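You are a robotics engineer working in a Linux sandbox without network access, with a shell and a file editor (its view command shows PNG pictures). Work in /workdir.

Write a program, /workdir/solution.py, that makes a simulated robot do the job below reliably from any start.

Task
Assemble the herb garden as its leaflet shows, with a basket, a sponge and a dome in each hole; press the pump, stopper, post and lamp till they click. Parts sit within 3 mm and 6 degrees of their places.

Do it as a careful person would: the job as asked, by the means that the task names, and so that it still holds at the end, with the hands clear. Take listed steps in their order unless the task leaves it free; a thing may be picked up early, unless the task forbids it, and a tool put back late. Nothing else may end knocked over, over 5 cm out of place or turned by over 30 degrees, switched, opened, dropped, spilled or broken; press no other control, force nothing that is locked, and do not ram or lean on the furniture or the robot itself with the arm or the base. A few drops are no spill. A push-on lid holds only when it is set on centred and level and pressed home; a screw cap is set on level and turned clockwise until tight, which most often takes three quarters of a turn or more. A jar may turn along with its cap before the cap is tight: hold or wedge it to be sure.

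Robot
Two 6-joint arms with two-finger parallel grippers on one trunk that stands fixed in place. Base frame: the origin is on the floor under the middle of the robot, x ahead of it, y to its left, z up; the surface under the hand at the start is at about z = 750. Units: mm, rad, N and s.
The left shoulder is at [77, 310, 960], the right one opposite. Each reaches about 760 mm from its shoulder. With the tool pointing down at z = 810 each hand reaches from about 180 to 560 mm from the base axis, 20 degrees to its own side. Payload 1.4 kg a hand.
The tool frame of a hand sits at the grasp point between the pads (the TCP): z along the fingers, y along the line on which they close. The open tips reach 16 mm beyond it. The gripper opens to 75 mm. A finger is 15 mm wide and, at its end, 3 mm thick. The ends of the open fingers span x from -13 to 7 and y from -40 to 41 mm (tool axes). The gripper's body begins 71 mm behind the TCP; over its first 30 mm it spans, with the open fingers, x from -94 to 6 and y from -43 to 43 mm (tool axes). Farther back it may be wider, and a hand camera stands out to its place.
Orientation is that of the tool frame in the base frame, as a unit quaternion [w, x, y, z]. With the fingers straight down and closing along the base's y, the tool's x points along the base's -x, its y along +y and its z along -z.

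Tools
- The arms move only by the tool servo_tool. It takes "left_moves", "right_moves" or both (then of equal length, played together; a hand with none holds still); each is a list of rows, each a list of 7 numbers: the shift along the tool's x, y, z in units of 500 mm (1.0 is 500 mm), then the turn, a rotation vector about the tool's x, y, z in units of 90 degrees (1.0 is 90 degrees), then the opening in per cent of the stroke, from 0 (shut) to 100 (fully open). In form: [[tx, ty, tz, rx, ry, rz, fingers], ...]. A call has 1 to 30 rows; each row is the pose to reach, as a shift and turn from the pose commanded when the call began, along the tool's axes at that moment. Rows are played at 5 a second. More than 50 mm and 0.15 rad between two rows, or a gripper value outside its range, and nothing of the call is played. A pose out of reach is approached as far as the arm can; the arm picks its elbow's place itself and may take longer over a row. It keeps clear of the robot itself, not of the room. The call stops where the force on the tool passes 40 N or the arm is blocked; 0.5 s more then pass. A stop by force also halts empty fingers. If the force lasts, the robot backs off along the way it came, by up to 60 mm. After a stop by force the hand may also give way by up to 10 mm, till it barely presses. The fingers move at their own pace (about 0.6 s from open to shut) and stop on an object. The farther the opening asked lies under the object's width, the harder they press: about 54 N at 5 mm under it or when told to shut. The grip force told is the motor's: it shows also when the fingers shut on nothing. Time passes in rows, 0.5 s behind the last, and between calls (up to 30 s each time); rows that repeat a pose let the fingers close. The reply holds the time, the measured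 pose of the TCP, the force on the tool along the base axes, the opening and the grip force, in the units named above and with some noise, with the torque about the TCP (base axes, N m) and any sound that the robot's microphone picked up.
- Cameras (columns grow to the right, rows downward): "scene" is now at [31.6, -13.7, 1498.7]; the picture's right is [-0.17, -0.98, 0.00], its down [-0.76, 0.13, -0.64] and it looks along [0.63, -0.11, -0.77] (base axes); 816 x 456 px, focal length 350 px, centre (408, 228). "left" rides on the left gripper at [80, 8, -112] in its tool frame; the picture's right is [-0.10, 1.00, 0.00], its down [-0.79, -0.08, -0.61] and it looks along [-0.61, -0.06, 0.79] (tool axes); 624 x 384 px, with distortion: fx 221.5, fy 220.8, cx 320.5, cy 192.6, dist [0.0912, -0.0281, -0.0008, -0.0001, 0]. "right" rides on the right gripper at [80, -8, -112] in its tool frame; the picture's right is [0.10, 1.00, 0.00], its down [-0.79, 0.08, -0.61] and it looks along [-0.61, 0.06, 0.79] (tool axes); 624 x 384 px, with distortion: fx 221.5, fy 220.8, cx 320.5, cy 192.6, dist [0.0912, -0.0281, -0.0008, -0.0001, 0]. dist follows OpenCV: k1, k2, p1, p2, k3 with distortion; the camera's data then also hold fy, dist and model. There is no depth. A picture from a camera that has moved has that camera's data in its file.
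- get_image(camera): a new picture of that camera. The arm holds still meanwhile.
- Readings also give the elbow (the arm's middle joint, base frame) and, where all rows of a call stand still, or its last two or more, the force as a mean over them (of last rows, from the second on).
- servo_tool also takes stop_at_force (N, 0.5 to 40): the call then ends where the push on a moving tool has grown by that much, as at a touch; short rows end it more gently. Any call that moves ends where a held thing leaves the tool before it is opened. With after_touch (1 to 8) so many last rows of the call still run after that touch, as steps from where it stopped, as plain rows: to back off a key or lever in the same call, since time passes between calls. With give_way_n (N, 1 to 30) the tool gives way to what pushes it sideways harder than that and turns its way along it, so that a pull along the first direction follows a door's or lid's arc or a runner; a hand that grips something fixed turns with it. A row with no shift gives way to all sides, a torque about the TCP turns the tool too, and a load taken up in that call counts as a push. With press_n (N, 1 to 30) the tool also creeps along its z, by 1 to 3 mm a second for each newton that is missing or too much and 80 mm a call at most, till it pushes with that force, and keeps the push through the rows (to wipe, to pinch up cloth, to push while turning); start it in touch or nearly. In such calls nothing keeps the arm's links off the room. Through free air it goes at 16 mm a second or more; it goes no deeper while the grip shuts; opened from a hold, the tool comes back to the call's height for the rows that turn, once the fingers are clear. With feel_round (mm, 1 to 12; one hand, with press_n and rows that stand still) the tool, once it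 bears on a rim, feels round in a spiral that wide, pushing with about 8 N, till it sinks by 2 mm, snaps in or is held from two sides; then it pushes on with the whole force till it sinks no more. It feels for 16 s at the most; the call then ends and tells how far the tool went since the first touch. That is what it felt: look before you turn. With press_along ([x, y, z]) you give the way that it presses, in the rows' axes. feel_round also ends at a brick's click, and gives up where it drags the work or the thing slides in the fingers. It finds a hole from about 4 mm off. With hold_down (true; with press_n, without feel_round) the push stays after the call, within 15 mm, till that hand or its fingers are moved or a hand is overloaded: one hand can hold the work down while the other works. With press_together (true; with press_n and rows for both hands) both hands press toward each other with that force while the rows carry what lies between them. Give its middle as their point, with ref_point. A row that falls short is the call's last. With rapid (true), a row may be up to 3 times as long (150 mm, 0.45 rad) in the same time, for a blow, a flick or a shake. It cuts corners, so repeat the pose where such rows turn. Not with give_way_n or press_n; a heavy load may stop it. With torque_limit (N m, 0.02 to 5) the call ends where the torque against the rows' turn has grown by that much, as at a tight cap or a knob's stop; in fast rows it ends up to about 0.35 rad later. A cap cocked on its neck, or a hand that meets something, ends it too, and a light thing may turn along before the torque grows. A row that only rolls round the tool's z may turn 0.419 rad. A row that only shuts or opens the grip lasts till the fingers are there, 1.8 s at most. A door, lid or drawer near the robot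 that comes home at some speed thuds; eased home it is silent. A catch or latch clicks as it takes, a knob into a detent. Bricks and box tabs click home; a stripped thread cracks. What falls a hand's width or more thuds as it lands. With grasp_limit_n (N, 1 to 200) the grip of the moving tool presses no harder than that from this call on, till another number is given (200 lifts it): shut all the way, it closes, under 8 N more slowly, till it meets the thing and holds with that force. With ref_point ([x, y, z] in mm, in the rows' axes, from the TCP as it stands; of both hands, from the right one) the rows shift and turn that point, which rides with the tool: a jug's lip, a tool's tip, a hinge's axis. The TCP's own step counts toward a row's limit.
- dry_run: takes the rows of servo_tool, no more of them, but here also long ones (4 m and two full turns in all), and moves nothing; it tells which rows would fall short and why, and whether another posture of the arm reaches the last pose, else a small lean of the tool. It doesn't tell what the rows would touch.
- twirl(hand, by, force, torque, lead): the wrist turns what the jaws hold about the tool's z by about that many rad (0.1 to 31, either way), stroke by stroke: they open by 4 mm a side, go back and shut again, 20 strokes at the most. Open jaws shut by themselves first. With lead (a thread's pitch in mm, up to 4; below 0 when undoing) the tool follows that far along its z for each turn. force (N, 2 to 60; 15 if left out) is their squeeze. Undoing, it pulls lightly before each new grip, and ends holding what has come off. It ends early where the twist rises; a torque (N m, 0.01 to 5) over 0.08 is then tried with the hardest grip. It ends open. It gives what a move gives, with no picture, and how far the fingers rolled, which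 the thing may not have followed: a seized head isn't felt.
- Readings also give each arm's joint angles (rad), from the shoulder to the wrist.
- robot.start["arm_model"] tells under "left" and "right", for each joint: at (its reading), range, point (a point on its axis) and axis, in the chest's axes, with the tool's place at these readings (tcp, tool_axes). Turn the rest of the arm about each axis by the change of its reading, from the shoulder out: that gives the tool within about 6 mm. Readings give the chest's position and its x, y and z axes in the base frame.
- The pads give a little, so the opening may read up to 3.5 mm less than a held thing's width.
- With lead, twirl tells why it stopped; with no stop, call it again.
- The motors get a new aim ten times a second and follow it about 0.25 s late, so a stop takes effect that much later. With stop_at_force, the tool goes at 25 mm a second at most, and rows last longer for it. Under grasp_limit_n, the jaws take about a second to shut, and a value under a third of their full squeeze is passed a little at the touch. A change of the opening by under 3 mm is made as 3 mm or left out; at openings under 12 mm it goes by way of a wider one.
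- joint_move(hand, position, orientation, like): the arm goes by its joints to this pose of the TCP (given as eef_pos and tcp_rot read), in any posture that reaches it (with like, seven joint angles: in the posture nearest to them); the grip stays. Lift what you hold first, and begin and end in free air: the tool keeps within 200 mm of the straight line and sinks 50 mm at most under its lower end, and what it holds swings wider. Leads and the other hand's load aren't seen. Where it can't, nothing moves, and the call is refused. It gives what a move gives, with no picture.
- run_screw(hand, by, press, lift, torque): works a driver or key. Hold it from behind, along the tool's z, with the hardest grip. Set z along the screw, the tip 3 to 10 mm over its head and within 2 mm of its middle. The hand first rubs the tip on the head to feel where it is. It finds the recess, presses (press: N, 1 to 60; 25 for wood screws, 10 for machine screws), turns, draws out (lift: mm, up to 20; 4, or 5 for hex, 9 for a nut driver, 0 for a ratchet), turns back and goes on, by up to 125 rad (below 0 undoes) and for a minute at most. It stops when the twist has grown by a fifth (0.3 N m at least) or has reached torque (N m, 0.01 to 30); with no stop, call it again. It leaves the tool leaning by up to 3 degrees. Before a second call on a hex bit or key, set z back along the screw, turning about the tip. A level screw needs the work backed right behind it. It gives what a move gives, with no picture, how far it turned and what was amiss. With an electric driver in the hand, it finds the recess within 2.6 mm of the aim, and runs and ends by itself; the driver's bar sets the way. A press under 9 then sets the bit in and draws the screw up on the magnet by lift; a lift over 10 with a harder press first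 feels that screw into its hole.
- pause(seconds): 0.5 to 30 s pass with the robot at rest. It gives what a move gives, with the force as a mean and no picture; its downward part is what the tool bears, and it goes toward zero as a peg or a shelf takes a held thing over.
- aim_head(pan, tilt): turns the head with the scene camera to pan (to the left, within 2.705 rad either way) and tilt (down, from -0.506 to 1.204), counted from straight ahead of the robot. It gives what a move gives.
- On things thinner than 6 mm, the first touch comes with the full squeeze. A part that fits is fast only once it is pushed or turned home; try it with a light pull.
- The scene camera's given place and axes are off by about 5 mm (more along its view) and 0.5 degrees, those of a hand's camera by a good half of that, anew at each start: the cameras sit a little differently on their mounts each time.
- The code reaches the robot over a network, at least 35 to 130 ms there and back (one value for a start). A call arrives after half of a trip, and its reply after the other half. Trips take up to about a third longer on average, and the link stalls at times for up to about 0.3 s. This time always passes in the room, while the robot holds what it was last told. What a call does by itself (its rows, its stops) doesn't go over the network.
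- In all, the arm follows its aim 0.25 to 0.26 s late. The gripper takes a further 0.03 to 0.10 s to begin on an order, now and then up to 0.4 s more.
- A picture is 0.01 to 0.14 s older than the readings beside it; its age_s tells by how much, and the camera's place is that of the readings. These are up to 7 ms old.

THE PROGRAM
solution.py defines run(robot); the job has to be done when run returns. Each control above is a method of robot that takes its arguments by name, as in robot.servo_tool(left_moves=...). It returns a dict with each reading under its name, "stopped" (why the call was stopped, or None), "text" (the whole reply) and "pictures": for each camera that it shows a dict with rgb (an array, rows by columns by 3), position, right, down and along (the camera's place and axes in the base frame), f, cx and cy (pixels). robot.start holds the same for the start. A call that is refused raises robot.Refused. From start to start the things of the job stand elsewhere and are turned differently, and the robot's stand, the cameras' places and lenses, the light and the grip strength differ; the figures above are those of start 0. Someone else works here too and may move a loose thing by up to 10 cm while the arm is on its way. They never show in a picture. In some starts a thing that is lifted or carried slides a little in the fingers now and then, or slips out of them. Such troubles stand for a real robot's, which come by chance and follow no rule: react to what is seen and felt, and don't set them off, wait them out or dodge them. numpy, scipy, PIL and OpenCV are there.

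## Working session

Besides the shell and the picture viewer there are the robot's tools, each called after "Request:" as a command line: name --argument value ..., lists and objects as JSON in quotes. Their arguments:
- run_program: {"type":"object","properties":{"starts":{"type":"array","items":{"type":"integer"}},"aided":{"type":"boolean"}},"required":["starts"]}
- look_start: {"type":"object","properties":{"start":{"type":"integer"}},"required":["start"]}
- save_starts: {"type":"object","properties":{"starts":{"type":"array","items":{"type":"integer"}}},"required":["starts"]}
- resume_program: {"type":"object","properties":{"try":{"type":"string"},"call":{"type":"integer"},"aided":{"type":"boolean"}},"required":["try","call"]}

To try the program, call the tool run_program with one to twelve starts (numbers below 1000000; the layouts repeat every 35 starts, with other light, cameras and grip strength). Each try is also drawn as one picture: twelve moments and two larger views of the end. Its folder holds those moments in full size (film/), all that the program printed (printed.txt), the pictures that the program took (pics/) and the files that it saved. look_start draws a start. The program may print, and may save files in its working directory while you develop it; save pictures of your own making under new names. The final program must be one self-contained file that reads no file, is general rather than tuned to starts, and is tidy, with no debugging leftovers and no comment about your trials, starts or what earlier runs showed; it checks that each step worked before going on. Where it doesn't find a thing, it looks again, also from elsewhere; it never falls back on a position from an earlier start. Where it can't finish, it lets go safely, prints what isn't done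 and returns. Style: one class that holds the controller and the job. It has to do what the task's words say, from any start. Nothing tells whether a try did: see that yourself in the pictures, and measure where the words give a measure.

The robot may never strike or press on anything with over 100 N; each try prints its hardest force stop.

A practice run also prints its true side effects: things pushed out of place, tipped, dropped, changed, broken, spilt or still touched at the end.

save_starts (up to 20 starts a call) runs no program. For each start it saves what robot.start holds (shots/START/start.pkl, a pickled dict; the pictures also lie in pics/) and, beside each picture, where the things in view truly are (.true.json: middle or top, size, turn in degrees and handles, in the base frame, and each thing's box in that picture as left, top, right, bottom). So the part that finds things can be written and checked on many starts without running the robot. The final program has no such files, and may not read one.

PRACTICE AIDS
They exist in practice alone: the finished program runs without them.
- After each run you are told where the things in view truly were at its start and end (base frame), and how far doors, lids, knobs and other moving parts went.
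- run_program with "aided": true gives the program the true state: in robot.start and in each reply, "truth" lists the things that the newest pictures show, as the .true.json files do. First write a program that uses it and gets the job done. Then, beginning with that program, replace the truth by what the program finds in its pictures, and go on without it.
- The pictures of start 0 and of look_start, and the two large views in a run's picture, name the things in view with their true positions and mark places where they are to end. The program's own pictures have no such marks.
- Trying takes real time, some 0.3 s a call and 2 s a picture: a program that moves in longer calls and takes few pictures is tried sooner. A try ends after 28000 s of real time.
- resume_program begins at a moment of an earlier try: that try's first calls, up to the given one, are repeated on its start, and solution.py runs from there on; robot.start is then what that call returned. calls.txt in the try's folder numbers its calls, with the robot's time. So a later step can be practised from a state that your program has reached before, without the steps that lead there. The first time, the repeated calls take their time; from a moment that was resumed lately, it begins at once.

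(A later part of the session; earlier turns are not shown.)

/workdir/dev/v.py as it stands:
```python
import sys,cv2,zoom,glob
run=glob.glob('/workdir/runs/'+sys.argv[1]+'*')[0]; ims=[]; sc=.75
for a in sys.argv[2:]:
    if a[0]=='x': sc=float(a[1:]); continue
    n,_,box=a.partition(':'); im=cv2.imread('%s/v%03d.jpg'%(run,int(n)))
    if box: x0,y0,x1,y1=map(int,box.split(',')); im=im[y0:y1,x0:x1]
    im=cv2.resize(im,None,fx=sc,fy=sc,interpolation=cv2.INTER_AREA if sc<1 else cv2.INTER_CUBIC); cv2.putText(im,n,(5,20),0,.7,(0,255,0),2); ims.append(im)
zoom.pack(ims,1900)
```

```bash
cd /workdir/runs; ls; ls 015_start101 | head -20; cut -c1-220 015_start101/dev.txt | grep -v "^ *$" | head -150
```

```text
002_start1
004_start0
005_start4
006_start24
007_start10
008_start24
009_start4
010_start1
010_start12
010_start23
010_start27
010_start3
010_start7
011_start1
012_start1
013_start1
014_start1
014_start4
015_start101
015_start102
015_start103
015_start104
calls.txt
dev.txt
film
film.png
log.pkl
looks.pkl
pics
printed.txt
solution.py
state_10_pump.pkl
state_157_stopper.pkl
state_215_stopper.pkl
state_228_stopper.pkl
state_66_deck.pkl
state_83_stopper.pkl
v003.jpg
v005.jpg
v008.jpg
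v010.jpg
v013.jpg
  3  find tray 0.77 [ 431.5 -393.4  750. ] 90/0
  3  find tray 0.66 [429.  215.4 750. ] 90/0
  3  find tank 0.60 [494.6 -78.3 750. ] 91/0
  3  find deck 0.96 [ 349.1 -393.8  774. ] -90/0
  3  find lamp 0.73 [ 557.  -393.3  774. ] -90/0
  3  find post 0.69 [ 547.2 -312.4  774. ] 99/0
  3  find stopper 0.91 [318.7 255.6 774. ] -0/0
  3  find dome 0.87 [399.6 252.1 774. ] 0/0
  3  find dome 0.86 [399.7 179.  774. ] 0/0
  3  find dome 0.86 [400.2 106.7 774. ] -0/0
  3  find dome 0.84 [400.2 324.5 774. ] -0/0
    discover 25.3s
  3  look s  [  1.0   1.3  -2.7 | -0.1 -0.0  0.0]  ta80
  5  look r  [  5.0  -2.0   4.1 | -2.0  2.8  1.0]  tr42 ta79
  8  look l  [  0.5   3.3   0.4 |  1.2  0.4 -0.7]  ta79
 10  look l  [ -3.6  -1.3   1.7 | -0.2 -0.2 -0.2]  tr41 ta75 po29
 10  find basket 0.56 [546.1 322.8 774. ] -0/0
 10  find basket 0.53 [547.6 109.4 774. ] 0/0
 10  find basket 0.53 [546.7 180.7 774. ] 0/0
 10  find basket 0.51 [546.3 251.7 774. ] 0/0
 10  find sponge 0.65 [474.8 251.2 774. ] -0/0
 10  find sponge 0.65 [475.3 180.  774. ] -0/0
 10  find sponge 0.64 [474.4 322.5 774. ] -0/0
 10  find sponge 0.58 [475.7 108.9 774. ] 0/0
    discover 1.1s
 10  find pump 0.60 [319.  144.4 774. ] 92/0
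    discover 0.7s
 10 slide right 30/37
 13  look r  [  2.4  -2.3   6.5 | -0.2  0.0  0.1]  tr41 ta81 ba41 pu26
 13 confirm tank 0.71
 15 down       r [ -3.4  -0.2  -4.0 | -0.2  0.6  0.0] F [-2.9 -2.4  0.9] op 38.0  
 20 slid       r [  3.7  -3.8  -1.6 | -0.7 -0.7 -0.1] F [ 2.  -1.5 -1.2] op 17.9  
 21 slid       r [  3.5  -3.5  -1.5 | -0.7 -0.7  0.1] F [ 1.6 -2.3 -3.9] op 17.9  
 25  look r  [  0.6   0.6   1.4 | -0.1 -0.1  0.0]  tr38 ta80
 25 confirm tank 0.68
 25 slide right 9/9
 27  look r  [  0.4   1.8   3.8 | -0.3 -0.1 -0.2]  ta82 po01
 27 confirm tank 0.72
 29 down       r [  0.9  -0.0   0.6 | -0.0 -0.1 -0.2] F [-0.7  0.1  2.4] op 32.9  
 32 slid       r [  6.0  -5.4  -0.9 | -0.8 -1.0  0.2] F [ 2.1 -3.2 -0.8] op 11.7  
 33 slid       r [  4.6  -5.9  -0.6 | -0.8 -0.7  0.2] F [-3.5 -6.7 -2.4] op 11.7  
 37  look r  [  0.3   2.0   0.1 |  0.1 -0.1  0.1]  ta81
 37 confirm tank 0.70
 37 PLAN pump right at [317.3 144.  774. ] to [329.7 -72.7 756. ] yaw 90 -> 91 tilt 24 24 0.1s
 39  look r  [  2.6  -6.8  -0.1 | -0.6 -0.1  0.1]  
 39 confirm pump 0.56
 41  look r  [  0.3  -0.1   0.1 |  0.0 -0.0 -0.0]  sp40
 41 confirm pump 0.56
 42 down       r [ -0.3   0.1   1.0 |  0.1  0.1  0.0] F [-0.5 -2.2  1.4] op 51.8  
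 45 REFIT pump 0.36 -> 0.45 [ -3.5  -0.0   3.2 |  0.4  2.6  0.1]
 45  look r  [  0.2  -0.3  -0.6 | -0.0  0.0 -0.1] held [  0.2  -0.0  -0.3 |  0.0  0.1 -0.1] 0.44 w[ 0.4 -0.7 -0.5] pu44
 47  look r  [  0.2   1.7  -0.3 |  0.2 -0.1 -0.1] held [  0.1  -0.0  -0.2 | -0.0  0.2  0.0] 0.56 w[0.7 1.8 0.2] tr39 ta66 ba36 pu55
 50  look r  [  0.7  -0.8   0.5 | -0.1  0.2 -0.1] held [  0.1  -0.0  -0.1 | -0.0  0.1  0.0] 0.39 w[ 0.6 -1.1  0.4] tr43 ta68 pu39
 50 hover      r [  0.6  -1.4  -0.0 | -0.2  0.1 -0.2] F [ 0.1  0.6 -2. ] op 31.1  
 52  look r  [  0.2   0.2   0.2 | -0.0  0.0  0.0] held [  0.1   0.0  -0.1 | -0.0  0.1  0.0] 0.40 w[0.  0.1 0.3] tr39 ta69 pu39
 52 hover      r [ -0.3   0.1   0.0 | -0.1  0.1  0.1] F [-0.1 -0.2 -0.6] op 31.1  
 53 in 0       r [  0.9   0.5   1.8 | -0.0  0.0  0.0] F [1.8 1.1 3.6] op 31.1  
 57  look r  [ -1.0   0.2  -1.1 | -0.0  0.0  0.1]  ta60 ba06 pu64
 57 seated pump 0.78
 61 press 4    r [  1.9  -0.5   1.4 |  0.1 -0.3 -0.3] F [-3.  -1.6  5.2] op 16.1  
 62 press 10   r [  0.6  -0.9   0.4 | -0.1 -0.1 -0.3] F [ 0.8 -0.3  8.3] op 16.1  
 63 press 15   r [ -0.4  -2.0  -0.7 | -0.5  0.1 -0.3] F [ 2.4  1.6 12.8] op 16.1  
 64 HEARD 'snap'
 64 press 19   r [ -1.7  -2.1  -2.5 | -0.6  0.4 -0.2] F [ 2.9  1.3 16.6] op 16.1  snap
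 66 PLAN deck right at [ 345.8 -393.8  774. ] to [331.7 -73.7 818. ] yaw 0 -> 1 tilt 0 0 0.0s
 68  look r  [  0.8   6.7   1.4 |  0.5 -0.3  0.1]  ta93
 68 confirm deck 0.86
 70  look r  [  0.4   1.0   0.0 | -0.0 -0.1  0.1]  ta94
 70 confirm deck 0.87
 71 down       r [ -1.1   0.1  -0.9 |  0.1 -0.1 -0.3] F [-0.3  0.7  2.5] op 34.0  
 74  look r  [  0.1  -0.2  -0.8 | -0.0 -0.0  0.0] held [  0.6   0.1   0.5 | -0.0  0.1 -0.0] 0.84 w[-0.5 -0.2 -1.3] ta93 de84
 76  look r  [  2.4  -3.3  -0.5 | -0.2 -0.3  0.1] held [ -0.0  -0.0   0.1 | -0.0 -0.1 -0.0] 0.86 w[ 3.  -3.7 -0.3] ta74 de86
 78  look r  [  0.1  -0.1  -0.3 | -0.0  0.0  0.1] held [ -0.0  -0.0  -0.1 |  0.0 -0.0 -0.0] 0.85 w[ 0.  -0.1 -0.2] ta81 de85 sp27
 78 hover      r [  0.4   0.2  -2.0 | -0.1  0.1 -0.0] F [-4.3 -1.9 -0.8] op 13.6  
 79 in 0       r [  1.5   2.2   2.7 |  0.7 -0.3 -0.0] F [-0.9 -1.1  2.7] op 13.6  
 83  look r  [ -0.1   0.1  -0.3 |  0.0  0.1 -0.0]  ta30 de58
 83 seated deck 0.66
 83 REFIT deck 0.66 -> 0.84 [ -0.3  -0.2   1.4 |  0.1  1.8  0.4]
 83 ASTRAY [-1.3  0.7  1.4  0.   0.   0. ] 0.84
 83 PLAN stopper right at [316.1 253.7 774. ] to [287.6 -74.8 815.5] yaw 60 -> 60 tilt 42 42 0.5s
 85  look r  [  3.3  -6.1  -0.6 | -0.6  0.1  0.1]  
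 85 confirm stopper 0.69
 87  look r  [  0.1   0.2   0.3 |  0.0  0.1  0.0]  
 87 confirm stopper 0.68
 89 down       r [ -0.0  -0.2  -2.4 |  0.2  0.0 -0.3] F [0.2 1.4 1.1] op 45.5  
 92 REFIT stopper 0.46 -> 0.55 [ -6.7   0.2  12.2 | -0.5 -5.7 -0.6]
 92  look r  [ -0.6   0.2  -0.6 | -0.0  0.0  0.0] held [  0.1   0.1  -0.0 | -0.0 -0.1 -0.0] 0.56 w[-0.8  0.3 -0.7] st56 ba41 ba39
 94  look r  [ -0.8   0.2  -2.9 | -0.1  0.1 -0.1] held [  0.0   0.0  -0.0 | -0.0 -0.0 -0.0] 0.62 w[-0.8 -0.1 -3.2] ta72 de09 st61 do36 ba18
 96  look r  [  0.5   0.3  -0.0 |  0.0 -0.0 -0.1] held [  0.0   0.0  -0.0 | -0.0  0.1 -0.0] 0.62 w[0.8 0.2 0. ] ta70 de08 st61 do27 ba11
 96 hover      r [  0.5  -0.3  -0.7 | -0.2  0.0 -0.2] F [-0.7 -1.1  0.3] op 23.5  
 97 in 0       r [  2.0   3.4   6.6 |  0.8 -0.5  0.2] F [-2.2 -1.3  7.7] op 23.5  
101  look r  [ -0.3   0.1  -0.0 |  0.0  0.0  0.0] held [ -0.0   0.0  -0.0 | -0.0  0.0 -0.0] 0.58 w[-0.4  0.1  0. ] ta72 de07 st58 do21 ba08
101 hover      r [ -0.6   0.3  -0.0 | -0.0  0.1  0.1] F [-0.9 -0.3 -1.3] op 23.5  
102 in 0       r [  1.0   1.4   6.6 |  0.3 -0.2  0.1] F [-2.2 -2.7  8.1] op 23.5  
105  look r  [ -0.3   0.4   0.1 | -0.0  0.0  0.1] held [ -0.1   0.0  -0.0 | -0.0  0.1  0.0] 0.62 w[-0.5  0.5  0.1] ta71 de07 st62 do22 ba12
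105 hover      r [ -0.9   0.5  -0.1 | -0.1  0.2  0.1] F [ 0.1 -0.9  1.4] op 23.5  
107  look r  [  0.5  -0.5  -0.1 | -0.0 -0.0 -0.1] held [  0.0   0.0   0.0 | -0.0  0.0  0.0] 0.60 w[ 0.7 -0.6 -0.1] ta70 de07 st60 do17 ba08
107 hover      r [  1.0  -0.2   0.3 |  0.1  0.1 -0.3] F [-0.5 -0.5 -1.4] op 23.5  
108 in 0       r [  0.7   1.1   6.2 |  0.3 -0.4  0.1] F [-2.9 -3.2  8.7] op 23.5  
111  look r  [ -0.2   0.2  -0.0 |  0.0  0.0  0.1] held [  0.0   0.0  -0.1 | -0.0  0.0  0.0] 0.63 w[-0.4  0.2  0. ] ta71 de06 st62 do15 ba07
111 hover      r [ -0.2   0.3   0.5 |  0.0 -0.1  0.1] F [ 0.8 -0.4 -0.4] op 23.5  
112 in 0       r [  0.7   0.9   6.2 |  0.3 -0.4  0.1] F [-2.7 -2.8 11.4] op 23.5  
116  look r  [  0.2  -0.2  -0.2 |  0.0 -0.0 -0.1] held [ -0.0   0.0  -0.1 |  0.0 -0.0 -0.0] 0.61 w[ 0.3 -0.3 -0. ] ta71 de06 st60 do17 ba08
116 hover      r [  0.3  -0.4  -0.5 | -0.1  0.0 -0.1] F [-0.4  0.5 -0.7] op 23.5  
117 in 0       r [  0.4   0.5   6.2 |  0.3 -0.3 -0.1] F [-3.3 -3.8  9.2] op 23.5  
120  look r  [ -0.3   0.4   0.1 |  0.0  0.0  0.1] held [ -0.1   0.0  -0.1 | -0.0  0.0  0.0] 0.65 w[-0.6  0.6  0.3] ta71 de06 st64 do15 ba08
120 hover      r [ -0.6   0.4  -0.2 |  0.1  0.1 -0.0] F [0.7 0.7 1.2] op 23.5  
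121 in 0       r [  0.8   1.7   6.5 |  0.7 -0.5  0.1] F [-4.2 -3.3 10.6] op 23.5  
124  look r  [ -0.0  -0.3   0.1 | -0.0 -0.0 -0.0] held [ -0.0   0.0  -0.0 | -0.0 -0.0  0.0] 0.59 w[ 0.1 -0.3  0.1] ta72 de05 st59 do11 ba05
124 hover      r [ -0.4  -0.7   0.0 |  0.0  0.1  0.0] F [-0.4  0.7 -0.4] op 23.5  
125 in 0       r [  0.9   1.1   6.5 |  0.3 -0.1 -0.0] F [-2.2 -3.1  8.6] op 23.5  
128  look r  [  0.2  -0.4  -0.0 | -0.0  0.0 -0.1] held [ -0.0   0.0  -0.0 | -0.0 -0.1  0.0] 0.59 w[ 0.4 -0.5 -0.1] ta71 de06 st58 do15 ba11
128 hover      r [  0.5  -0.3   0.3 |  0.0 -0.0  0.0] F [-0.1  0.  -0.2] op 23.5  
129 in 0       r [  0.5   1.1   6.4 |  0.4 -0.3  0.1] F [-2.3 -1.9 11. ] op 23.5  
132  look r  [ -0.1   0.3  -0.1 |  0.0  0.0  0.0] held [  0.0   0.0  -0.2 | -0.0 -0.0  0.0] 0.66 w[-0.3  0.3  0.1] ta71 de05 st65 do10 ba13
132 hover      r [ -0.5   0.6  -0.1 | -0.0  0.1  0.0] F [ 0.7  0.6 -0.3] op 23.5  
133 in 0       r [  1.1   2.0   6.4 |  0.9  0.0  0.1] F [-2.1 -2.3  8.2] op 23.7  
136  look r  [ -0.4   0.0  -0.0 |  0.0 -0.0  0.1] held [ -0.1   0.0  -0.1 | -0.0 -0.1  0.0] 0.63 w[-0.5  0.1  0.2] ta71 de07 st62 do02 ba08 sp40
136 hover      r [ -0.6   0.0  -0.2 | -0.0 -0.0  0.2] F [-0.4 -0.2  0.1] op 23.7  
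137 in 0       r [  0.9   1.4   6.5 |  0.3 -0.3 -0.1] F [-3.5 -2.7  9.9] op 23.7  
140  look r  [  0.3  -0.4  -0.1 |  0.0 -0.0 -0.1] held [ -0.0   0.0  -0.1 | -0.0 -0.0  0.0] 0.63 w[ 0.4 -0.5  0. ] ta72 de08 st62 do02 ba06
140 hover      r [  0.8  -0.9  -0.1 | -0.1  0.0 -0.4] F [ 0.7  0.7 -1.2] op 23.7  
144  look r  [ -0.0   0.2   0.2 |  0.0 -0.0  0.0] held [  0.0   0.0  -0.1 | -0.0 -0.0  0.0] 0.66 w[-0.1  0.2  0.4] ta71 de07 st65 do03 ba08
144 hover      r [ -0.2   0.4  -0.1 |  0.1 -0.0  0.1] F [-1.1  0.   0.7] op 23.7  
145 in 0       r [  1.3   1.7   6.8 |  0.2 -0.1  0.1] F [-2.6 -2.  10.5] op 23.7  
148  look r  [ -0.6   0.3  -0.1 | -0.0 -0.0  0.1] held [  0.0   0.0  -0.1 | -0.0  0.0  0.0] 0.64 w[-0.9  0.4 -0.1] ta71 de08 st64 do02 ba08
148 hover      r [ -1.0   0.5  -0.1 |  0.0  0.1  0.2] F [-0.1  1.2 -0.1] op 23.7  
151  look r  [  0.4  -0.4  -0.2 | -0.0 -0.1 -0.1] held [  0.0   0.0  -0.0 | -0.0 -0.0  0.0] 0.65 w[ 0.7 -0.5 -0.2] ta71 de08 st64 do03 ba04
151 hover      r [  0.8  -0.8  -0.6 | -0.1  0.0 -0.1] F [-0.6 -1.3 -1.6] op 23.7  
153  look r  [  0.2  -0.1  -0.1 | -0.0 -0.0 -0.1] held [  0.0   0.0  -0.0 | -0.0 -0.0  0.0] 0.63 w[ 0.3 -0.2 -0.1] ta71 de08 st62 do02 ba06
153 hover      r [  0.1  -0.2  -0.4 | -0.0 -0.2  0.2] F [-1.6 -0.1 -0.7] op 23.7  
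154 in 0       r [  1.3   1.6   6.2 |  0.7 -0.4 -0.3] F [-3.  -4.7  5.9] op 23.7  
155 SETBACK the stopper does not go into its seat
159  look r  [ -0.2   0.1  -0.1 | -0.1 -0.0  0.0] held [ -0.0  -0.0  -0.1 | -0.0 -0.0  0.0] 0.66 w[-0.3  0.  -0.1] ta72 de08 st66 do24 ba19
165  look r  [ -0.4   0.6   0.2 |  0.0 -0.0  0.1] held [  0.0   0.0  -0.1 | -0.0  0.0  0.0] 0.63 w[-0.6  0.7  0.3] ta71 de09 st63 do04 ba09
165 hover      r [ -1.4   0.4  -0.7 |  0.0  0.4  0.2] F [-1.2  1.   0.3] op 23.7  
167  look r  [  0.6  -0.8  -0.2 | -0.0  0.0 -0.1] held [  0.1   0.0  -0.1 | -0.0  0.0  0.0] 0.64 w[ 0.9 -1.  -0.2] ta71 de09 st63 do03 ba11
167 hover      r [  1.1  -0.8   0.4 | -0.2 -0.3 -0.2] F [-0.9 -1.9  0.5] op 23.7  
169  look r  [ -0.2   0.2  -0.0 |  0.0 -0.0  0.0] held [  0.0  -0.0  -0.1 | -0.0  0.0  0.0] 0.62 w[-0.3  0.3  0.1] ta72 de08 st61 do03 ba11
169 hover      r [ -1.0   0.2   0.0 | -0.0  0.2  0.1] F [-0.7 -1.1 -0.8] op 23.7  
170 in 0       r [  2.2   2.7   6.5 |  0.8 -0.3  0.1] F [-2.8 -2.   8.3] op 23.7  
174  look r  [ -0.2   0.2   0.1 |  0.0  0.0  0.0] held [ -0.0  -0.0  -0.1 | -0.0  0.0  0.0] 0.67 w[-0.3  0.2  0.2] ta72 de08 st66 do00 ba09
174 hover      r [ -0.9   0.3  -0.7 | -0.1  0.3  0.3] F [-3.1 -1.7 -0.1] op 23.7  
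175 in 0       r [  2.0   1.1   6.7 |  0.2 -0.5 -0.0] F [-2.7 -1.8  7.6] op 23.7  
178  look r  [ -0.3   0.2  -0.1 |  0.0 -0.0  0.1] held [  0.0  -0.0  -0.0 | -0.0  0.0  0.0] 0.65 w[-0.4  0.3 -0. ] ta71 de07 st65 do00 ba04
178 hover      r [  0.1  -0.2  -0.5 |  0.0  0.2  0.0] F [-2.2 -0.5 -1.2] op 23.7  
179 in 0       r [  1.2   1.8   6.5 |  0.3 -0.5  0.0] F [-2.2 -2.4  8.7] op 23.7  
182  look r  [  0.1  -0.2  -0.1 | -0.0 -0.0 -0.0] held [  0.1   0.0  -0.1 | -0.0  0.0  0.0] 0.63 w[ 0.1 -0.3 -0.1] ta73 de07 st62 do00 ba10
182 hover      r [  0.2  -0.4  -0.2 | -0.1 -0.1 -0.2] F [-1.1 -0.7  0.5] op 23.7  
183 in 0       r [  1.6   3.5   6.8 |  0.8 -0.4  0.1] F [-1.4 -1.   6.2] op 23.7  
```

```bash
cd /workdir/dev; python3 v.py 015_start101 78 83 92 94 x0.75; cat ../runs/015_start101/printed.txt | tail -30 | cut -c1-300
```

```text
(no output)
```

View /workdir/dev/m.png

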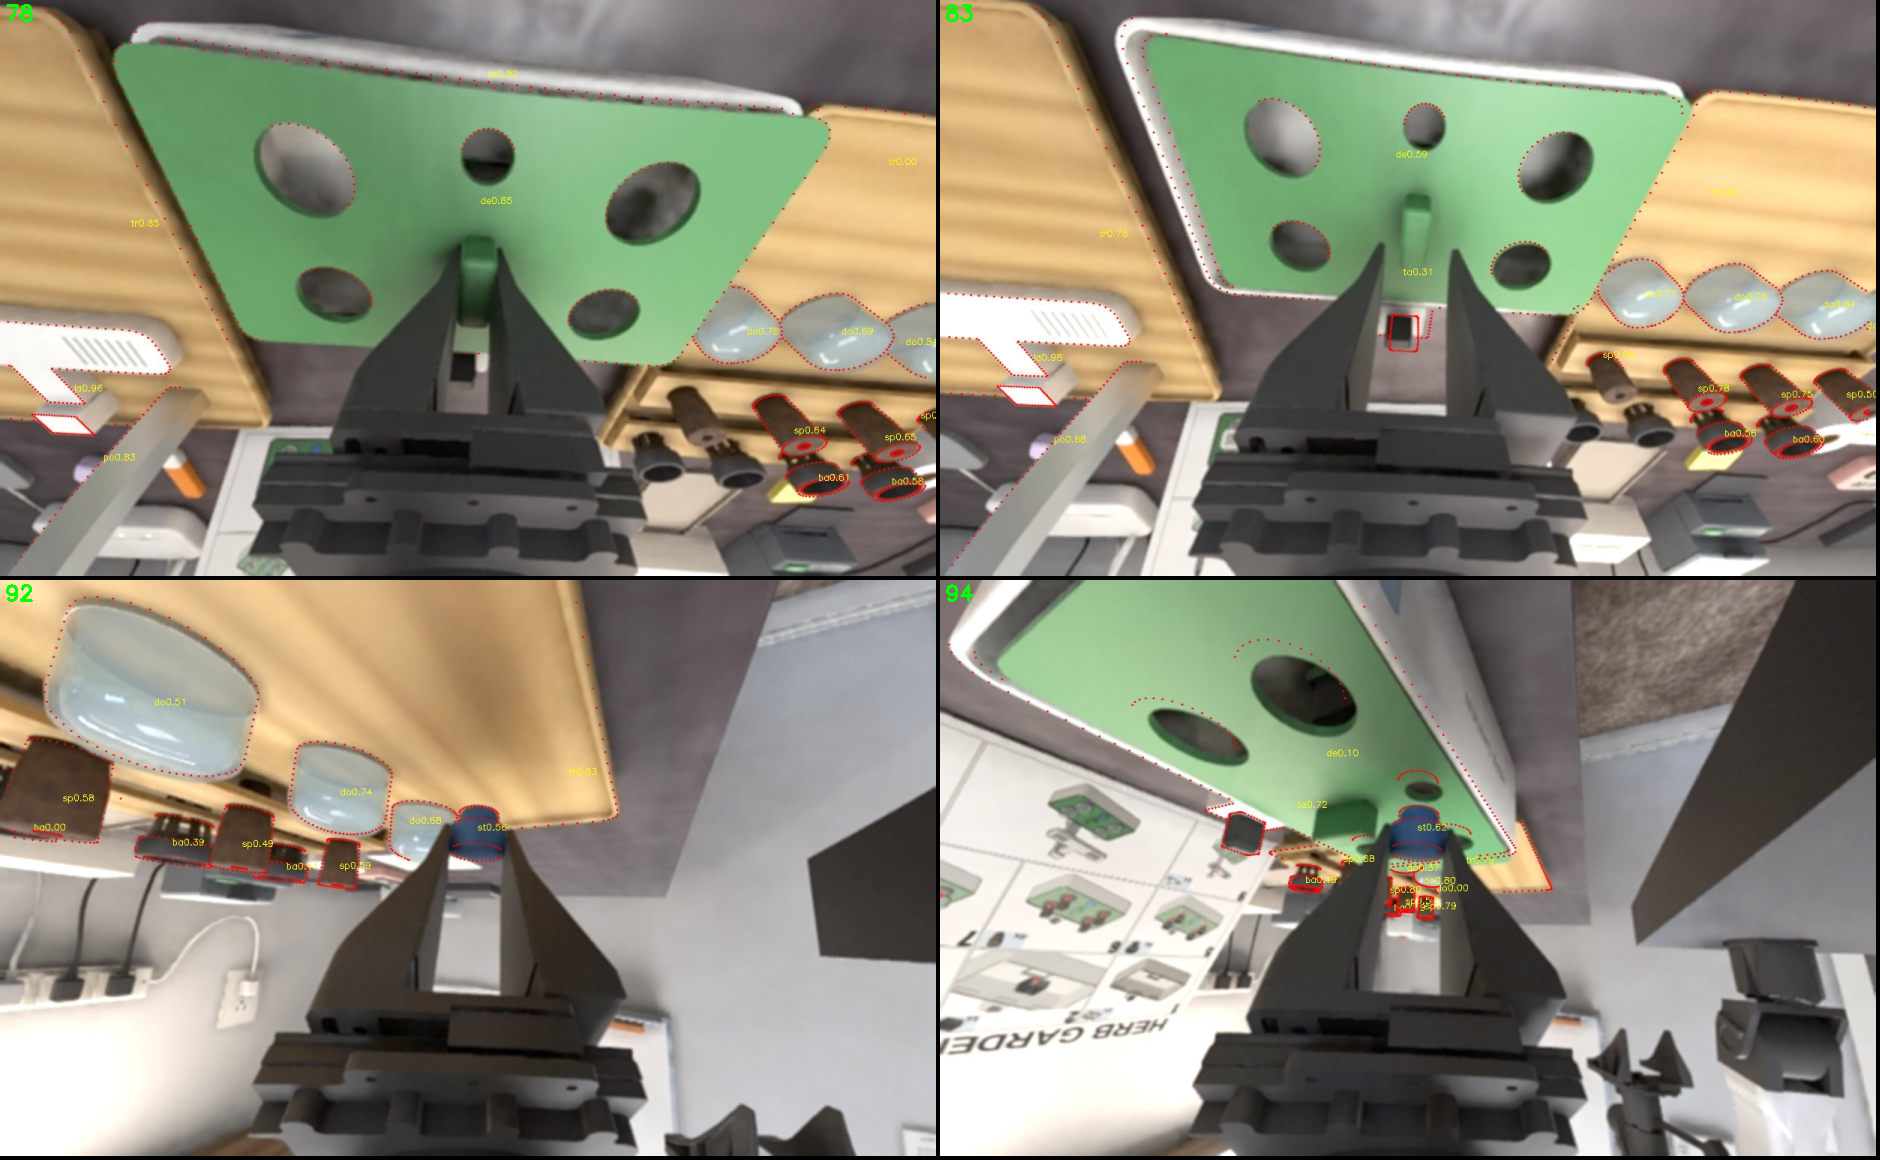

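```bash
cd /workdir/dev; python3 v.py 015_start101 76:100,0,1148,560 78:100,0,1148,560 83:100,0,1148,560 57:100,0,1148,560 x0.9; sed -n 76,86p ../runs/015_start101/calls.txt | cut -c1-250
```

```text
76 176.8 s get_image
77 180.6 s servo_tool
78 180.7 s get_image
79 182.4 s servo_tool
80 183.6 s servo_tool
81 184.7 s servo_tool
82 186.3 s servo_tool
83 186.4 s get_image
84 192.6 s servo_tool
85 192.7 s get_image
86 196.0 s servo_tool
```

View /workdir/dev/m.png

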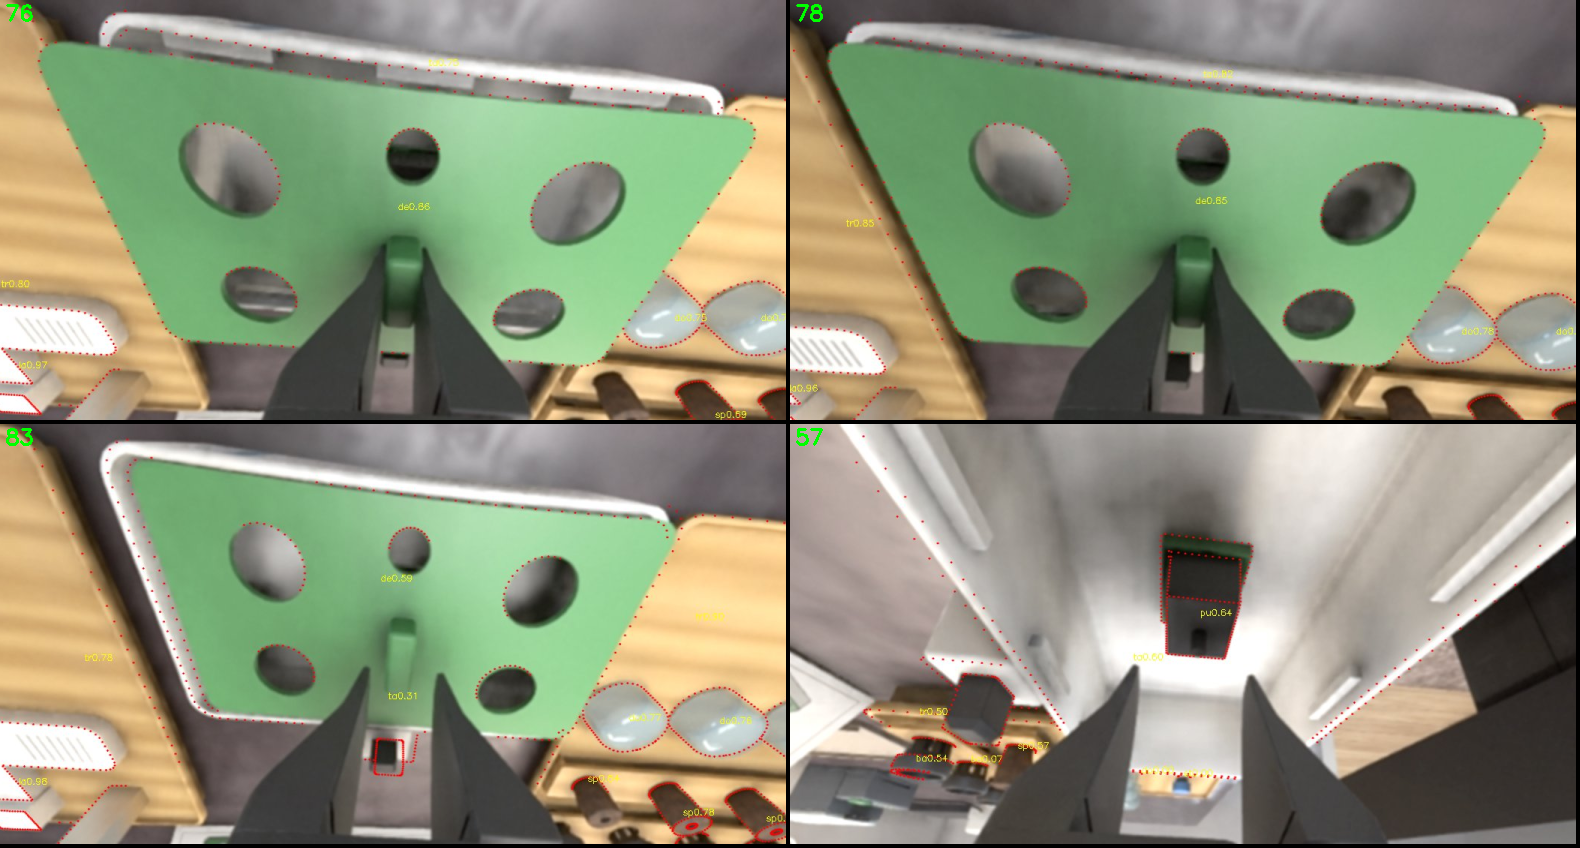

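```bash
cd /workdir/runs; grep -l feel_round */solution.py; grep -l press_n */solution.py; grep -n -E "PLAN|in [0-9]|REFIT|ASTRAY|seated|SETBACK|HEARD|STOP|down " 015_start103/dev.txt | cut -d: -f2- | cut -c1-150 | head -120
```

```text
 16 down       r [ -0.2   1.0  -0.1 |  0.2 -0.2  0.2] F [1.4 0.3 1.2] op 37.9  
 24 PLAN pump right at [328.1  -5.5 774. ] to [ 336.8 -217.4  756. ] yaw 0 -> -2 tilt 0 0 0.0s
 30 down       r [ -1.0   0.5  -0.1 |  0.0  0.0 -0.0] F [0.6 0.3 2. ] op 61.9  
 33 REFIT pump 0.39 -> 0.54 [ -3.3  -0.0  -7.8 | -0.4 -29.7  0.7]
 35 REFIT pump 0.16 -> 0.80 [  6.7  -0.0   6.5 |  0.0 27.1 -0.0]
 41 in 0       r [  1.9  -0.0   0.4 | -0.1 -0.2  0.0] F [-2.7 -1.5  3.3] op 41.2  
 45 seated pump 0.73
 52 HEARD 'snap'
 54 PLAN deck right at [ 349.5 -543.7  774. ] to [ 334.7 -218.3  818. ] yaw -0 -> -2 tilt 0 0 0.0s
 60 down       r [ -1.3   1.1  -1.7 |  0.1  0.1  0.2] F [ 0.9 -1.   2. ] op 34.2  
 68 in 0       r [ -0.8   0.9   5.3 |  0.1 -0.1 -0.0] F [-2.4 -0.8  4.9] op 13.4  
 72 seated deck 0.64
 72 REFIT deck 0.64 -> 0.78 [ -0.2  -1.0   3.7 | -0.6 -0.1  0.2]
 72 ASTRAY [-0.3 -1.4  3.7 -0.  -0.   0. ] 0.78
 72 PLAN stopper right at [325.  106.6 774. ] to [ 292.1 -216.3  815.5] yaw 60 -> 13 tilt 18 18 0.4s
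 78 down       r [ -1.5   0.6  -1.0 |  0.0  0.1  0.1] F [0.9 0.1 0.7] op 45.5  
 81 REFIT stopper 0.34 -> 0.62 [ -6.0   0.8  11.9 | -0.5 -12.9 -0.1]
 86 REFIT stopper 0.59 -> 0.68 [  4.1  -0.4  -8.2 |  0.1  4.0  0.2]
 93 in 0       r [  0.5  -0.2   4.3 |  0.0 -0.2 -0.1] F [0.5 0.5 7.9] op 25.1  
 97 seated stopper 0.49
 97 REFIT stopper 0.49 -> 0.85 [ -0.1  -0.9   3.9 | -2.0 -0.7 -1.6]
 97 ASTRAY [-0.4 -0.9  3.9 -0.  -0.  -0. ] 0.85
103 HEARD 'snap'
105 PLAN basket right at [553.3 -41.5 774. ] to [ 361.6 -284.   787.6] yaw 30 -> -2 tilt 36 36 0.2s
108 down       r [  0.0   0.4   0.9 | -0.2 -0.1 -0.0] F [ 2.8 -0.2  1.2] op 59.9  
111 REFIT basket 0.45 -> 0.55 [ -0.8  -0.3   2.6 | -0.2 -1.1 -0.7]
116 in 2       r [  0.1  -0.2  -0.7 |  0.0  0.1  0.0] F [2.4 0.7 2.3] op 38.4  
120 seated basket 0.57
120 PLAN basket right at [552.7  28.9 774. ] to [ 303.9 -282.7  787.6] yaw 29 -> -47 tilt 42 42 0.2s
124 down       r [ -1.5  -0.8  -3.0 | -0.2  0.3 -0.0] F [-2.5 -2.7  1.9] op 60.3  
127 REFIT basket 0.41 -> 0.49 [ -5.3  -0.7   9.0 | -0.3 -2.5 -0.5]
131 REFIT basket 0.34 -> 0.43 [  7.7   0.1 -11.3 |  0.3  2.6  0.1]
134 in 2       r [ 29.4  -9.0  22.6 | -3.0 -7.0 -1.6] F [-2.1  0.1 12.4] op 38.9  
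138 in 2       r [  1.2  -2.2   2.4 | -0.4 -0.4 -0.5] F [-0.9 -0.5  5.1] op 38.9  
142 seated basket 0.43
142 PLAN basket left at [552.9  99.6 774. ] to [ 366.5 -152.7  787.6] yaw -16 -> -62 tilt 36 36 0.2s
147 down       l [  0.4   0.6  -0.1 |  0.2 -0.1 -0.3] F [-1.3  0.1  1.6] op 60.1  
150 REFIT basket 0.46 -> 0.56 [ -1.1   0.1   2.8 | -0.7 -0.9 -0.3]
156 in 2       l [  0.8  -0.5   0.3 |  0.0  0.1 -0.0] F [ 3.1 -4.3  1.8] op 38.6  
160 seated basket 0.42
160 PLAN basket left at [553.1 170.5 774. ] to [ 307.1 -151.6  787.3] yaw -15 -> -62 tilt 30 30 0.2s
166 down       l [ -0.6  -0.6   0.3 | -0.1 -0.1 -0.4] F [-0.6 -0.3  2.2] op 59.6  
174 in 2       l [ -1.1  -0.2   0.9 | -0.2  0.2 -0.1] F [ 0.1 -0.6  2.5] op 38.4  
178 seated basket 0.43
178 PLAN sponge left at [480.7 170.4 774. ] to [ 364.9 -153.3  789.8] yaw -16 -> -62 tilt 36 36 0.1s
181 down       l [  1.5   2.1   0.1 |  0.2 -0.2  0.2] F [ 0.  -0.7  2. ] op 47.5  
184 REFIT sponge 0.53 -> 0.64 [ -5.0  -0.4   8.0 |  0.3 -0.2 -0.2]
191 in 10      l [ -0.3  -0.5   3.2 | -0.1 -0.1  0.1] F [ 0.  -0.1  2.3] op 24.1  
195 seated sponge 0.53
195 PLAN sponge left at [480.7 100.8 774. ] to [ 306.6 -151.6  789.7] yaw -30 -> -62 tilt 30 30 0.1s
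199 down       l [ -1.7   3.9  -5.1 |  0.5  0.3  0.3] F [-5.1  1.6  2. ] op 47.0  
202 REFIT sponge 0.44 -> 0.56 [ -7.7  -0.7  11.1 |  0.0 -0.7 -0.1]
207 in 10      l [  1.1  -4.5   3.4 | -0.9 -0.5 -0.2] F [ 0.7 -0.2  2. ] op 24.4  
211 seated sponge 0.55
211 PLAN sponge right at [480.7  29.9 774. ] to [ 361.  -285.1  789.7] yaw 15 -> -2 tilt 30 30 0.2s
219 down       r [  0.4  -0.0   0.3 | -0.1 -0.1  0.1] F [ 0.6 -0.7  1. ] op 46.9  
222 REFIT sponge 0.48 -> 0.66 [ -8.9   0.7  12.7 | -0.5  1.4 -0.1]
227 in 10      r [ 15.8   0.1   5.5 | -0.1 -3.0  0.3] F [1.  0.5 1.1] op 23.2  
229 REFIT sponge 0.47 -> 0.56 [ -4.2   0.1  -6.0 |  0.3 13.3 -0.6]
232 in 10      r [  4.9  -0.3   2.7 |  0.3 -0.9 -0.1] F [0.8 0.7 4.3] op 23.2  
236 seated sponge 0.33
236 REFIT sponge 0.33 -> 0.55 [ -1.4   2.8  -0.9 | -1.4 -1.3 -1.6]
236 ASTRAY [-1.5  3.  -0.9 -0.  -0.  -0. ] 0.55
236 PLAN sponge right at [479.6 -41.9 774. ] to [ 302.1 -283.7  789.7] yaw 31 -> -2 tilt 18 18 0.1s
239 down       r [ -0.9  -0.8  -0.8 |  0.0  0.0  0.2] F [1.  0.5 2.2] op 47.2  
242 REFIT sponge 0.44 -> 0.60 [ -7.3   0.2  10.5 |  0.5 -0.6  0.3]
247 in 10      r [  0.2  -0.2  -1.6 | -0.0  0.5 -0.2] F [0.  0.2 1.7] op 23.0  
251 seated sponge 0.56
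251 PLAN dome right at [405.4 -42.  774. ] to [ 360.8 -284.9  823.5] yaw -1 -> -2 tilt 0 0 0.0s
258 down       r [ -1.4  -1.3  -2.0 | -0.0  0.1 -0.1] F [-2.7 -2.3  0.2] op 67.1  
259 SETBACK the fingers missed the dome
262 PLAN dome right at [404.8 -42.8 774. ] to [ 360.7 -284.8  823.5] yaw -1 -> -2 tilt 0 0 0.0s
266 down       r [ -1.9  -0.3  -1.8 | -0.0  0.0 -0.0] F [-1.8 -2.   1.2] op 66.2  
267 SETBACK the fingers missed the dome
270 PLAN dome right at [404.8 -43.  774. ] to [ 360.7 -284.8  823.5] yaw -1 -> -2 tilt 0 0 0.0s
274 down       r [ -0.4   0.5  -1.0 |  0.0 -0.1  0.1] F [4.2 2.7 0.3] op 66.4  
279 REFIT dome 0.74 -> 0.83 [  1.6  -0.3  -2.0 | -0.2  0.3  0.5]
282 in 1       r [ -1.4   0.5   3.3 |  0.0  0.2 -0.1] F [-0.8 -0.3  3.9] op 47.3  
286 seated dome 0.61
286 REFIT dome 0.61 -> 0.74 [ -1.4   0.2   4.3 |  4.9  3.3 -3.1]
286 ASTRAY [-1.6  0.3  4.3  0.1  0.1 -0.1] 0.74
286 PLAN dome right at [404.   28.6 774. ] to [ 302.3 -283.4  823.5] yaw 45 -> -2 tilt 12 12 0.0s
291 down       r [ -0.8  -0.1  -1.0 | -0.0  0.0  0.1] F [-2.1 -2.9  1.3] op 67.3  
294 REFIT dome 0.75 -> 0.86 [  2.8  -0.1  -3.0 |  0.3 -0.4 -0.3]
300 in 1       r [ -1.4  -0.2   2.4 | -0.0  0.3 -0.1] F [-0.4 -0.1  5.1] op 46.8  
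304 seated dome 0.63
304 REFIT dome 0.63 -> 0.82 [ -0.7  -0.6   3.5 |  3.1  1.5  2.6]
304 ASTRAY [-0.8 -0.6  3.5  0.1  0.   0. ] 0.82
304 PLAN dome right at [405.3 101.5 774. ] to [ 363.8 -153.5  823.8] yaw 43 -> 29 tilt 24 24 0.1s
310 down       r [ -1.5  -0.4  -2.4 | -0.0 -0.1 -0.1] F [2.1 3.1 1.2] op 66.8  
315 REFIT dome 0.62 -> 0.72 [  2.8  -0.2  -2.1 |  0.4 -2.9  0.2]
318 in 1       r [  3.9   1.4   9.5 |  0.4 -1.1 -0.2] F [-0.6 -0.7  7.6] op 46.8  
322 REFIT dome 0.58 -> 0.79 [  1.1  -0.1  -0.5 | -0.7 13.3  0.4]
326 in 1       r [  9.3   5.4  10.5 |  1.1 -2.4 -0.1] F [-1.2 -1.3  7.9] op 46.8  
330 REFIT dome 0.57 -> 0.65 [  0.0  -0.2  -0.6 | -0.3  4.6  0.3]
337 in 1       r [  7.1   5.1  10.3 |  1.2 -1.5  0.1] F [-2.5 -1.   8.7] op 46.8  
341 REFIT dome 0.46 -> 0.68 [ -0.2  -0.3   4.5 |  0.1 10.2  0.3]
342 in 1       r [  9.5   5.5   9.5 |  1.4 -2.2  0.4] F [-1.1  0.2  6.3] op 46.8  
346 REFIT dome 0.34 -> 0.69 [ -2.2   0.0  -0.0 | -0.2 -2.0  0.2]
347 in 1       r [  1.2   0.7  -0.3 |  0.1  0.2 -0.0] F [ 0.5 -0.4  2. ] op 46.8  
351 seated dome 0.61
351 PLAN dome right at [404.6 171.6 774. ] to [ 306.8 -152.2  823.8] yaw 61 -> 43 tilt 36 36 0.2s
356 down       r [ -1.1   1.4   0.9 |  0.2 -0.0  0.1] F [0.9 0.4 1.9] op 66.6  
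368 in 1       r [ -0.4   0.4   0.4 | -0.0  0.1  0.1] F [-1.8 -0.8  5.5] op 46.8  
372 seated dome 0.54
372 REFIT dome 0.54 -> 0.72 [ -1.7   2.5   1.7 |  2.3 -2.0 -7.0]
372 ASTRAY [-1.7  2.5  1.7  0.  -0.  -0.1] 0.72
372 PLAN post right at [ 547.7 -464.   774. ] to [ 415.8 -222.   825. ] yaw -1 -> -2 tilt 30 30 0.0s
377 down       r [ -0.7  -0.9  -0.3 | -0.3  0.1 -0.1] F [ 3.4 -1.4  3. ] op 46.8  
380 REFIT post 0.63 -> 0.72 [ -0.3  -0.3  -3.4 | -0.5 -0.8  0.1]
392 in 13      r [  0.2   0.7   0.3 | -0.1 -0.2  0.3] F [4.5 0.2 1.7] op 26.3  
393 in 0       r [  1.3   0.1   7.1 | -0.0 -0.2  0.0] F [-1.2  1.6  7.9] op 26.3  
398 in 13      r [  1.3   0.6   1.3 |  0.1 -0.3  0.1] F [ 0.8 -0.2  0.4] op 26.3  
399 in 0       r [  1.8   0.1   7.3 |  0.1 -0.6  0.1] F [2.1 2.7 8.1] op 26.3  
406 in 13      r [ -0.8  -0.3   1.3 |  0.1  0.2 -0.0] F [4.  1.6 1.2] op 26.3  
407 in 0       r [ -0.3   0.3   7.0 |  0.0 -0.3  0.1] F [0.8 0.  8.3] op 26.3  
414 in 13      r [ -0.2  -0.5   0.9 | -0.2  0.0 -0.1] F [ 0.1 -1.1  2.4] op 26.3  
415 in 0       r [  0.5  -1.7   6.4 | -0.2 -0.1 -0.3] F [4.3 1.9 8.4] op 26.3  
422 in 13      r [  1.5   0.4   2.0 |  0.0 -0.3  0.0] F [1.1 1.3 1. ] op 26.3  
423 in 0       r [  2.1   1.0   6.0 |  0.0 -0.5  0.0] F [0.4 0.7 6.4] op 26.3  
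```

```bash
cd /workdir/runs; grep -n -E "PLAN|in [0-9]|REFIT|ASTRAY|seated|SETBACK|HEARD|STOP|down |press" 015_start103/dev.txt | cut -d: -f2- | cut -c1-120 | sed -n '131,200p' | awk 'NR<45 || NR%4==0'; cd ../dev;  python3 v.py 015_start103 67:100,0,1148,560 72:100,0,1148,560 33:400,150,900,560 35:400,150,900,560 81:400,150,900,560 97:400,150,900,560 184:400,150,900,560 x0.9
```

```text
441 press 4    r [  2.5   1.1   4.6 |  0.3 -1.2  0.1] F [0.5 0.1 4.3] op 0.0  
442 press 10   r [  1.4   1.0   3.2 |  0.4 -0.7  0.2] F [-1.2 -1.2  8.9] op 0.0  
443 press 15   r [  0.8   2.3   1.5 |  0.3 -0.6  0.3] F [-2.9 -1.5 12.9] op 0.0  
444 press 19   r [  0.6   1.8   0.2 |  0.3 -0.2  0.3] F [-0.9  0.  17.3] op 0.0  
445 HEARD 'snap'
445 press 23   r [ -2.1   0.9  -5.3 | -0.1  1.0  0.3] F [ 1.4  1.1 20.5] op 0.0  snap
447 PLAN lamp right at [ 555.8 -544.4  774. ] to [ 415.9 -220.8  985. ] yaw -0 -> -2 tilt 30 30 0.0s
453 down       r [ -0.0  -0.9   0.8 | -0.3 -0.2  0.1] F [-7.5  5.3  0.6] op 52.1  
459 REFIT lamp 0.21 -> 0.45 [ -0.3  -0.2   0.4 | -0.7 -3.2 -0.3]
467 in 13      r [ -0.2  -0.8   3.8 |  0.0 -0.3 -0.0] F [3.3 1.1 3.2] op 31.6  
468 in 0       r [  5.3  -0.8  12.0 |  0.1 -2.3 -0.2] F [3.3 0.  6.7] op 31.6  
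473 in 13      r [ -0.3  -0.9   1.6 | -0.1 -0.3 -0.1] F [4.  1.2 4.4] op 31.6  
474 in 0       r [  4.8  -0.2  11.5 |  0.1 -2.3 -0.2] F [1.7 0.  6.3] op 31.6  
480 in 13      r [ -2.0  -0.7   2.3 | -0.2  0.0 -0.0] F [2.6 0.8 2.9] op 31.6  
481 in 0       r [  3.9   0.0  11.6 |  0.2 -2.0 -0.0] F [2.6 0.8 9.2] op 31.6  
493 in 13      r [  1.1  -1.9   5.1 | -0.2 -0.7 -0.0] F [1.3 2.3 2.9] op 31.6  
494 in 0       r [  6.2  -0.7  11.5 | -0.3 -2.3 -0.0] F [ 1.4 -1.3  7.4] op 31.6  
501 in 13      r [  1.7  -0.6   4.0 |  0.1 -0.9 -0.1] F [5.5 1.6 3.3] op 31.6  
502 in 0       r [  7.3   0.1  11.6 |  0.1 -2.4 -0.1] F [ 1.2 -0.2  8.1] op 31.6  
522 in 13      r [  0.7   0.7   4.8 |  0.2 -0.5  0.1] F [4.6 1.1 4.1] op 31.6  
523 in 0       r [  3.1   1.2  12.0 |  0.7 -2.1 -0.0] F [-0.1  0.6  4.5] op 31.6  
531 in 13      r [ -2.3  -0.7   5.1 | -0.0 -0.5  0.0] F [3.8 0.  2.8] op 31.6  
532 in 0       r [  5.5  -2.3   8.7 | -0.4 -1.9 -0.5] F [-0.3  0.   5.2] op 31.6  
538 in 13      r [ -0.1  -0.3   9.5 |  0.2 -1.2  0.1] F [2.3 2.1 4.1] op 31.6  
545 in 13      r [  1.5  -0.9   5.9 |  0.2 -1.1 -0.1] F [4.  1.3 2.7] op 31.6  
551 in 13      r [  2.4   0.3   4.3 |  0.0 -0.8 -0.2] F [3.  0.5 3.3] op 31.6  
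552 in 0       r [  3.4   2.3  13.0 |  0.8 -2.3  0.1] F [ 2.7 -0.3  6.5] op 31.6  
560 in 13      r [  1.9   1.7   6.9 |  0.6 -1.0 -0.1] F [ 3.2 -0.1  3.4] op 31.6  
567 in 13      r [ -2.6   0.7   3.8 |  0.2 -0.0  0.0] F [3.6 2.  4.4] op 31.6  
568 in 0       r [  8.6   0.5  10.9 |  0.1 -2.6 -0.2] F [2.6 1.7 7.9] op 31.6  
569 SETBACK the lamp does not go into its seat
574 REFIT lamp 0.27 -> 0.46 [  0.3   0.3  -0.3 | -0.8 -2.1 -0.3]
583 in 13      r [  0.1  -0.5   1.9 |  0.2 -0.5 -0.0] F [4.4 2.1 3.3] op 31.6  
584 in 0       r [  5.4   0.6  11.3 |  0.2 -2.0 -0.0] F [ 1.1 -0.9  7.9] op 31.6  
589 in 13      r [ -0.2  -0.2   2.1 | -0.1  0.1 -0.0] F [3.5 1.4 1.9] op 31.6  
590 in 0       r [  1.0  -0.4  13.1 |  0.3 -1.8 -0.1] F [2.8 1.8 7.6] op 31.6  
598 in 13      r [ -1.9  -0.7   2.0 |  0.1  0.2  0.4] F [3.8 1.8 3.4] op 31.6  
599 in 0       r [  5.6  -0.1  11.1 |  0.0 -2.1 -0.0] F [3.4 1.  7.2] op 31.6  
607 in 13      r [  0.2  -0.9   3.9 | -0.3 -0.6 -0.1] F [5.5 0.6 4.2] op 31.6  
608 in 0       r [  5.2  -1.2  11.5 | -0.2 -1.8 -0.3] F [ 1.8 -0.6  8.2] op 31.6  
622 in 13      r [  0.8   1.1   3.1 |  0.3 -0.7  0.2] F [ 4.8 -0.7  0.6] op 31.6  
623 in 0       r [  7.7   0.7  11.2 |  0.3 -2.7 -0.2] F [3.2 0.8 7.4] op 31.6  
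630 in 13      r [  0.1   1.1   3.1 |  0.2 -0.5 -0.0] F [6.  2.9 3.3] op 31.6  
631 in 0       r [  6.5   1.2  11.7 |  0.5 -2.3  0.0] F [0.  2.  6.4] op 31.6  
656 in 0       r [  3.1  -1.9  12.9 | -0.1 -2.2 -0.4] F [2.8 0.7 5.8] op 31.6  
678 in 13      r [ -1.6   0.3   5.4 |  0.2 -0.4 -0.3] F [2.6 0.8 4.6] op 31.6  
693 in 0       r [  2.5   0.6  12.1 |  0.4 -2.0  0.1] F [1. 0. 6.] op 31.6  
706 in 0       r [  3.1  -0.5  12.5 |  0.2 -1.9 -0.1] F [1.9 0.1 6.6] op 31.6  
722 in 0       r [  2.0  -0.0  13.5 |  0.4 -2.1 -0.1] F [1.9 0.8 6.7] op 31.6  
743 in 13      r [  0.8  -1.9   5.3 | -0.4 -0.9 -0.1] F [3.3 1.7 2.6] op 31.6  
```

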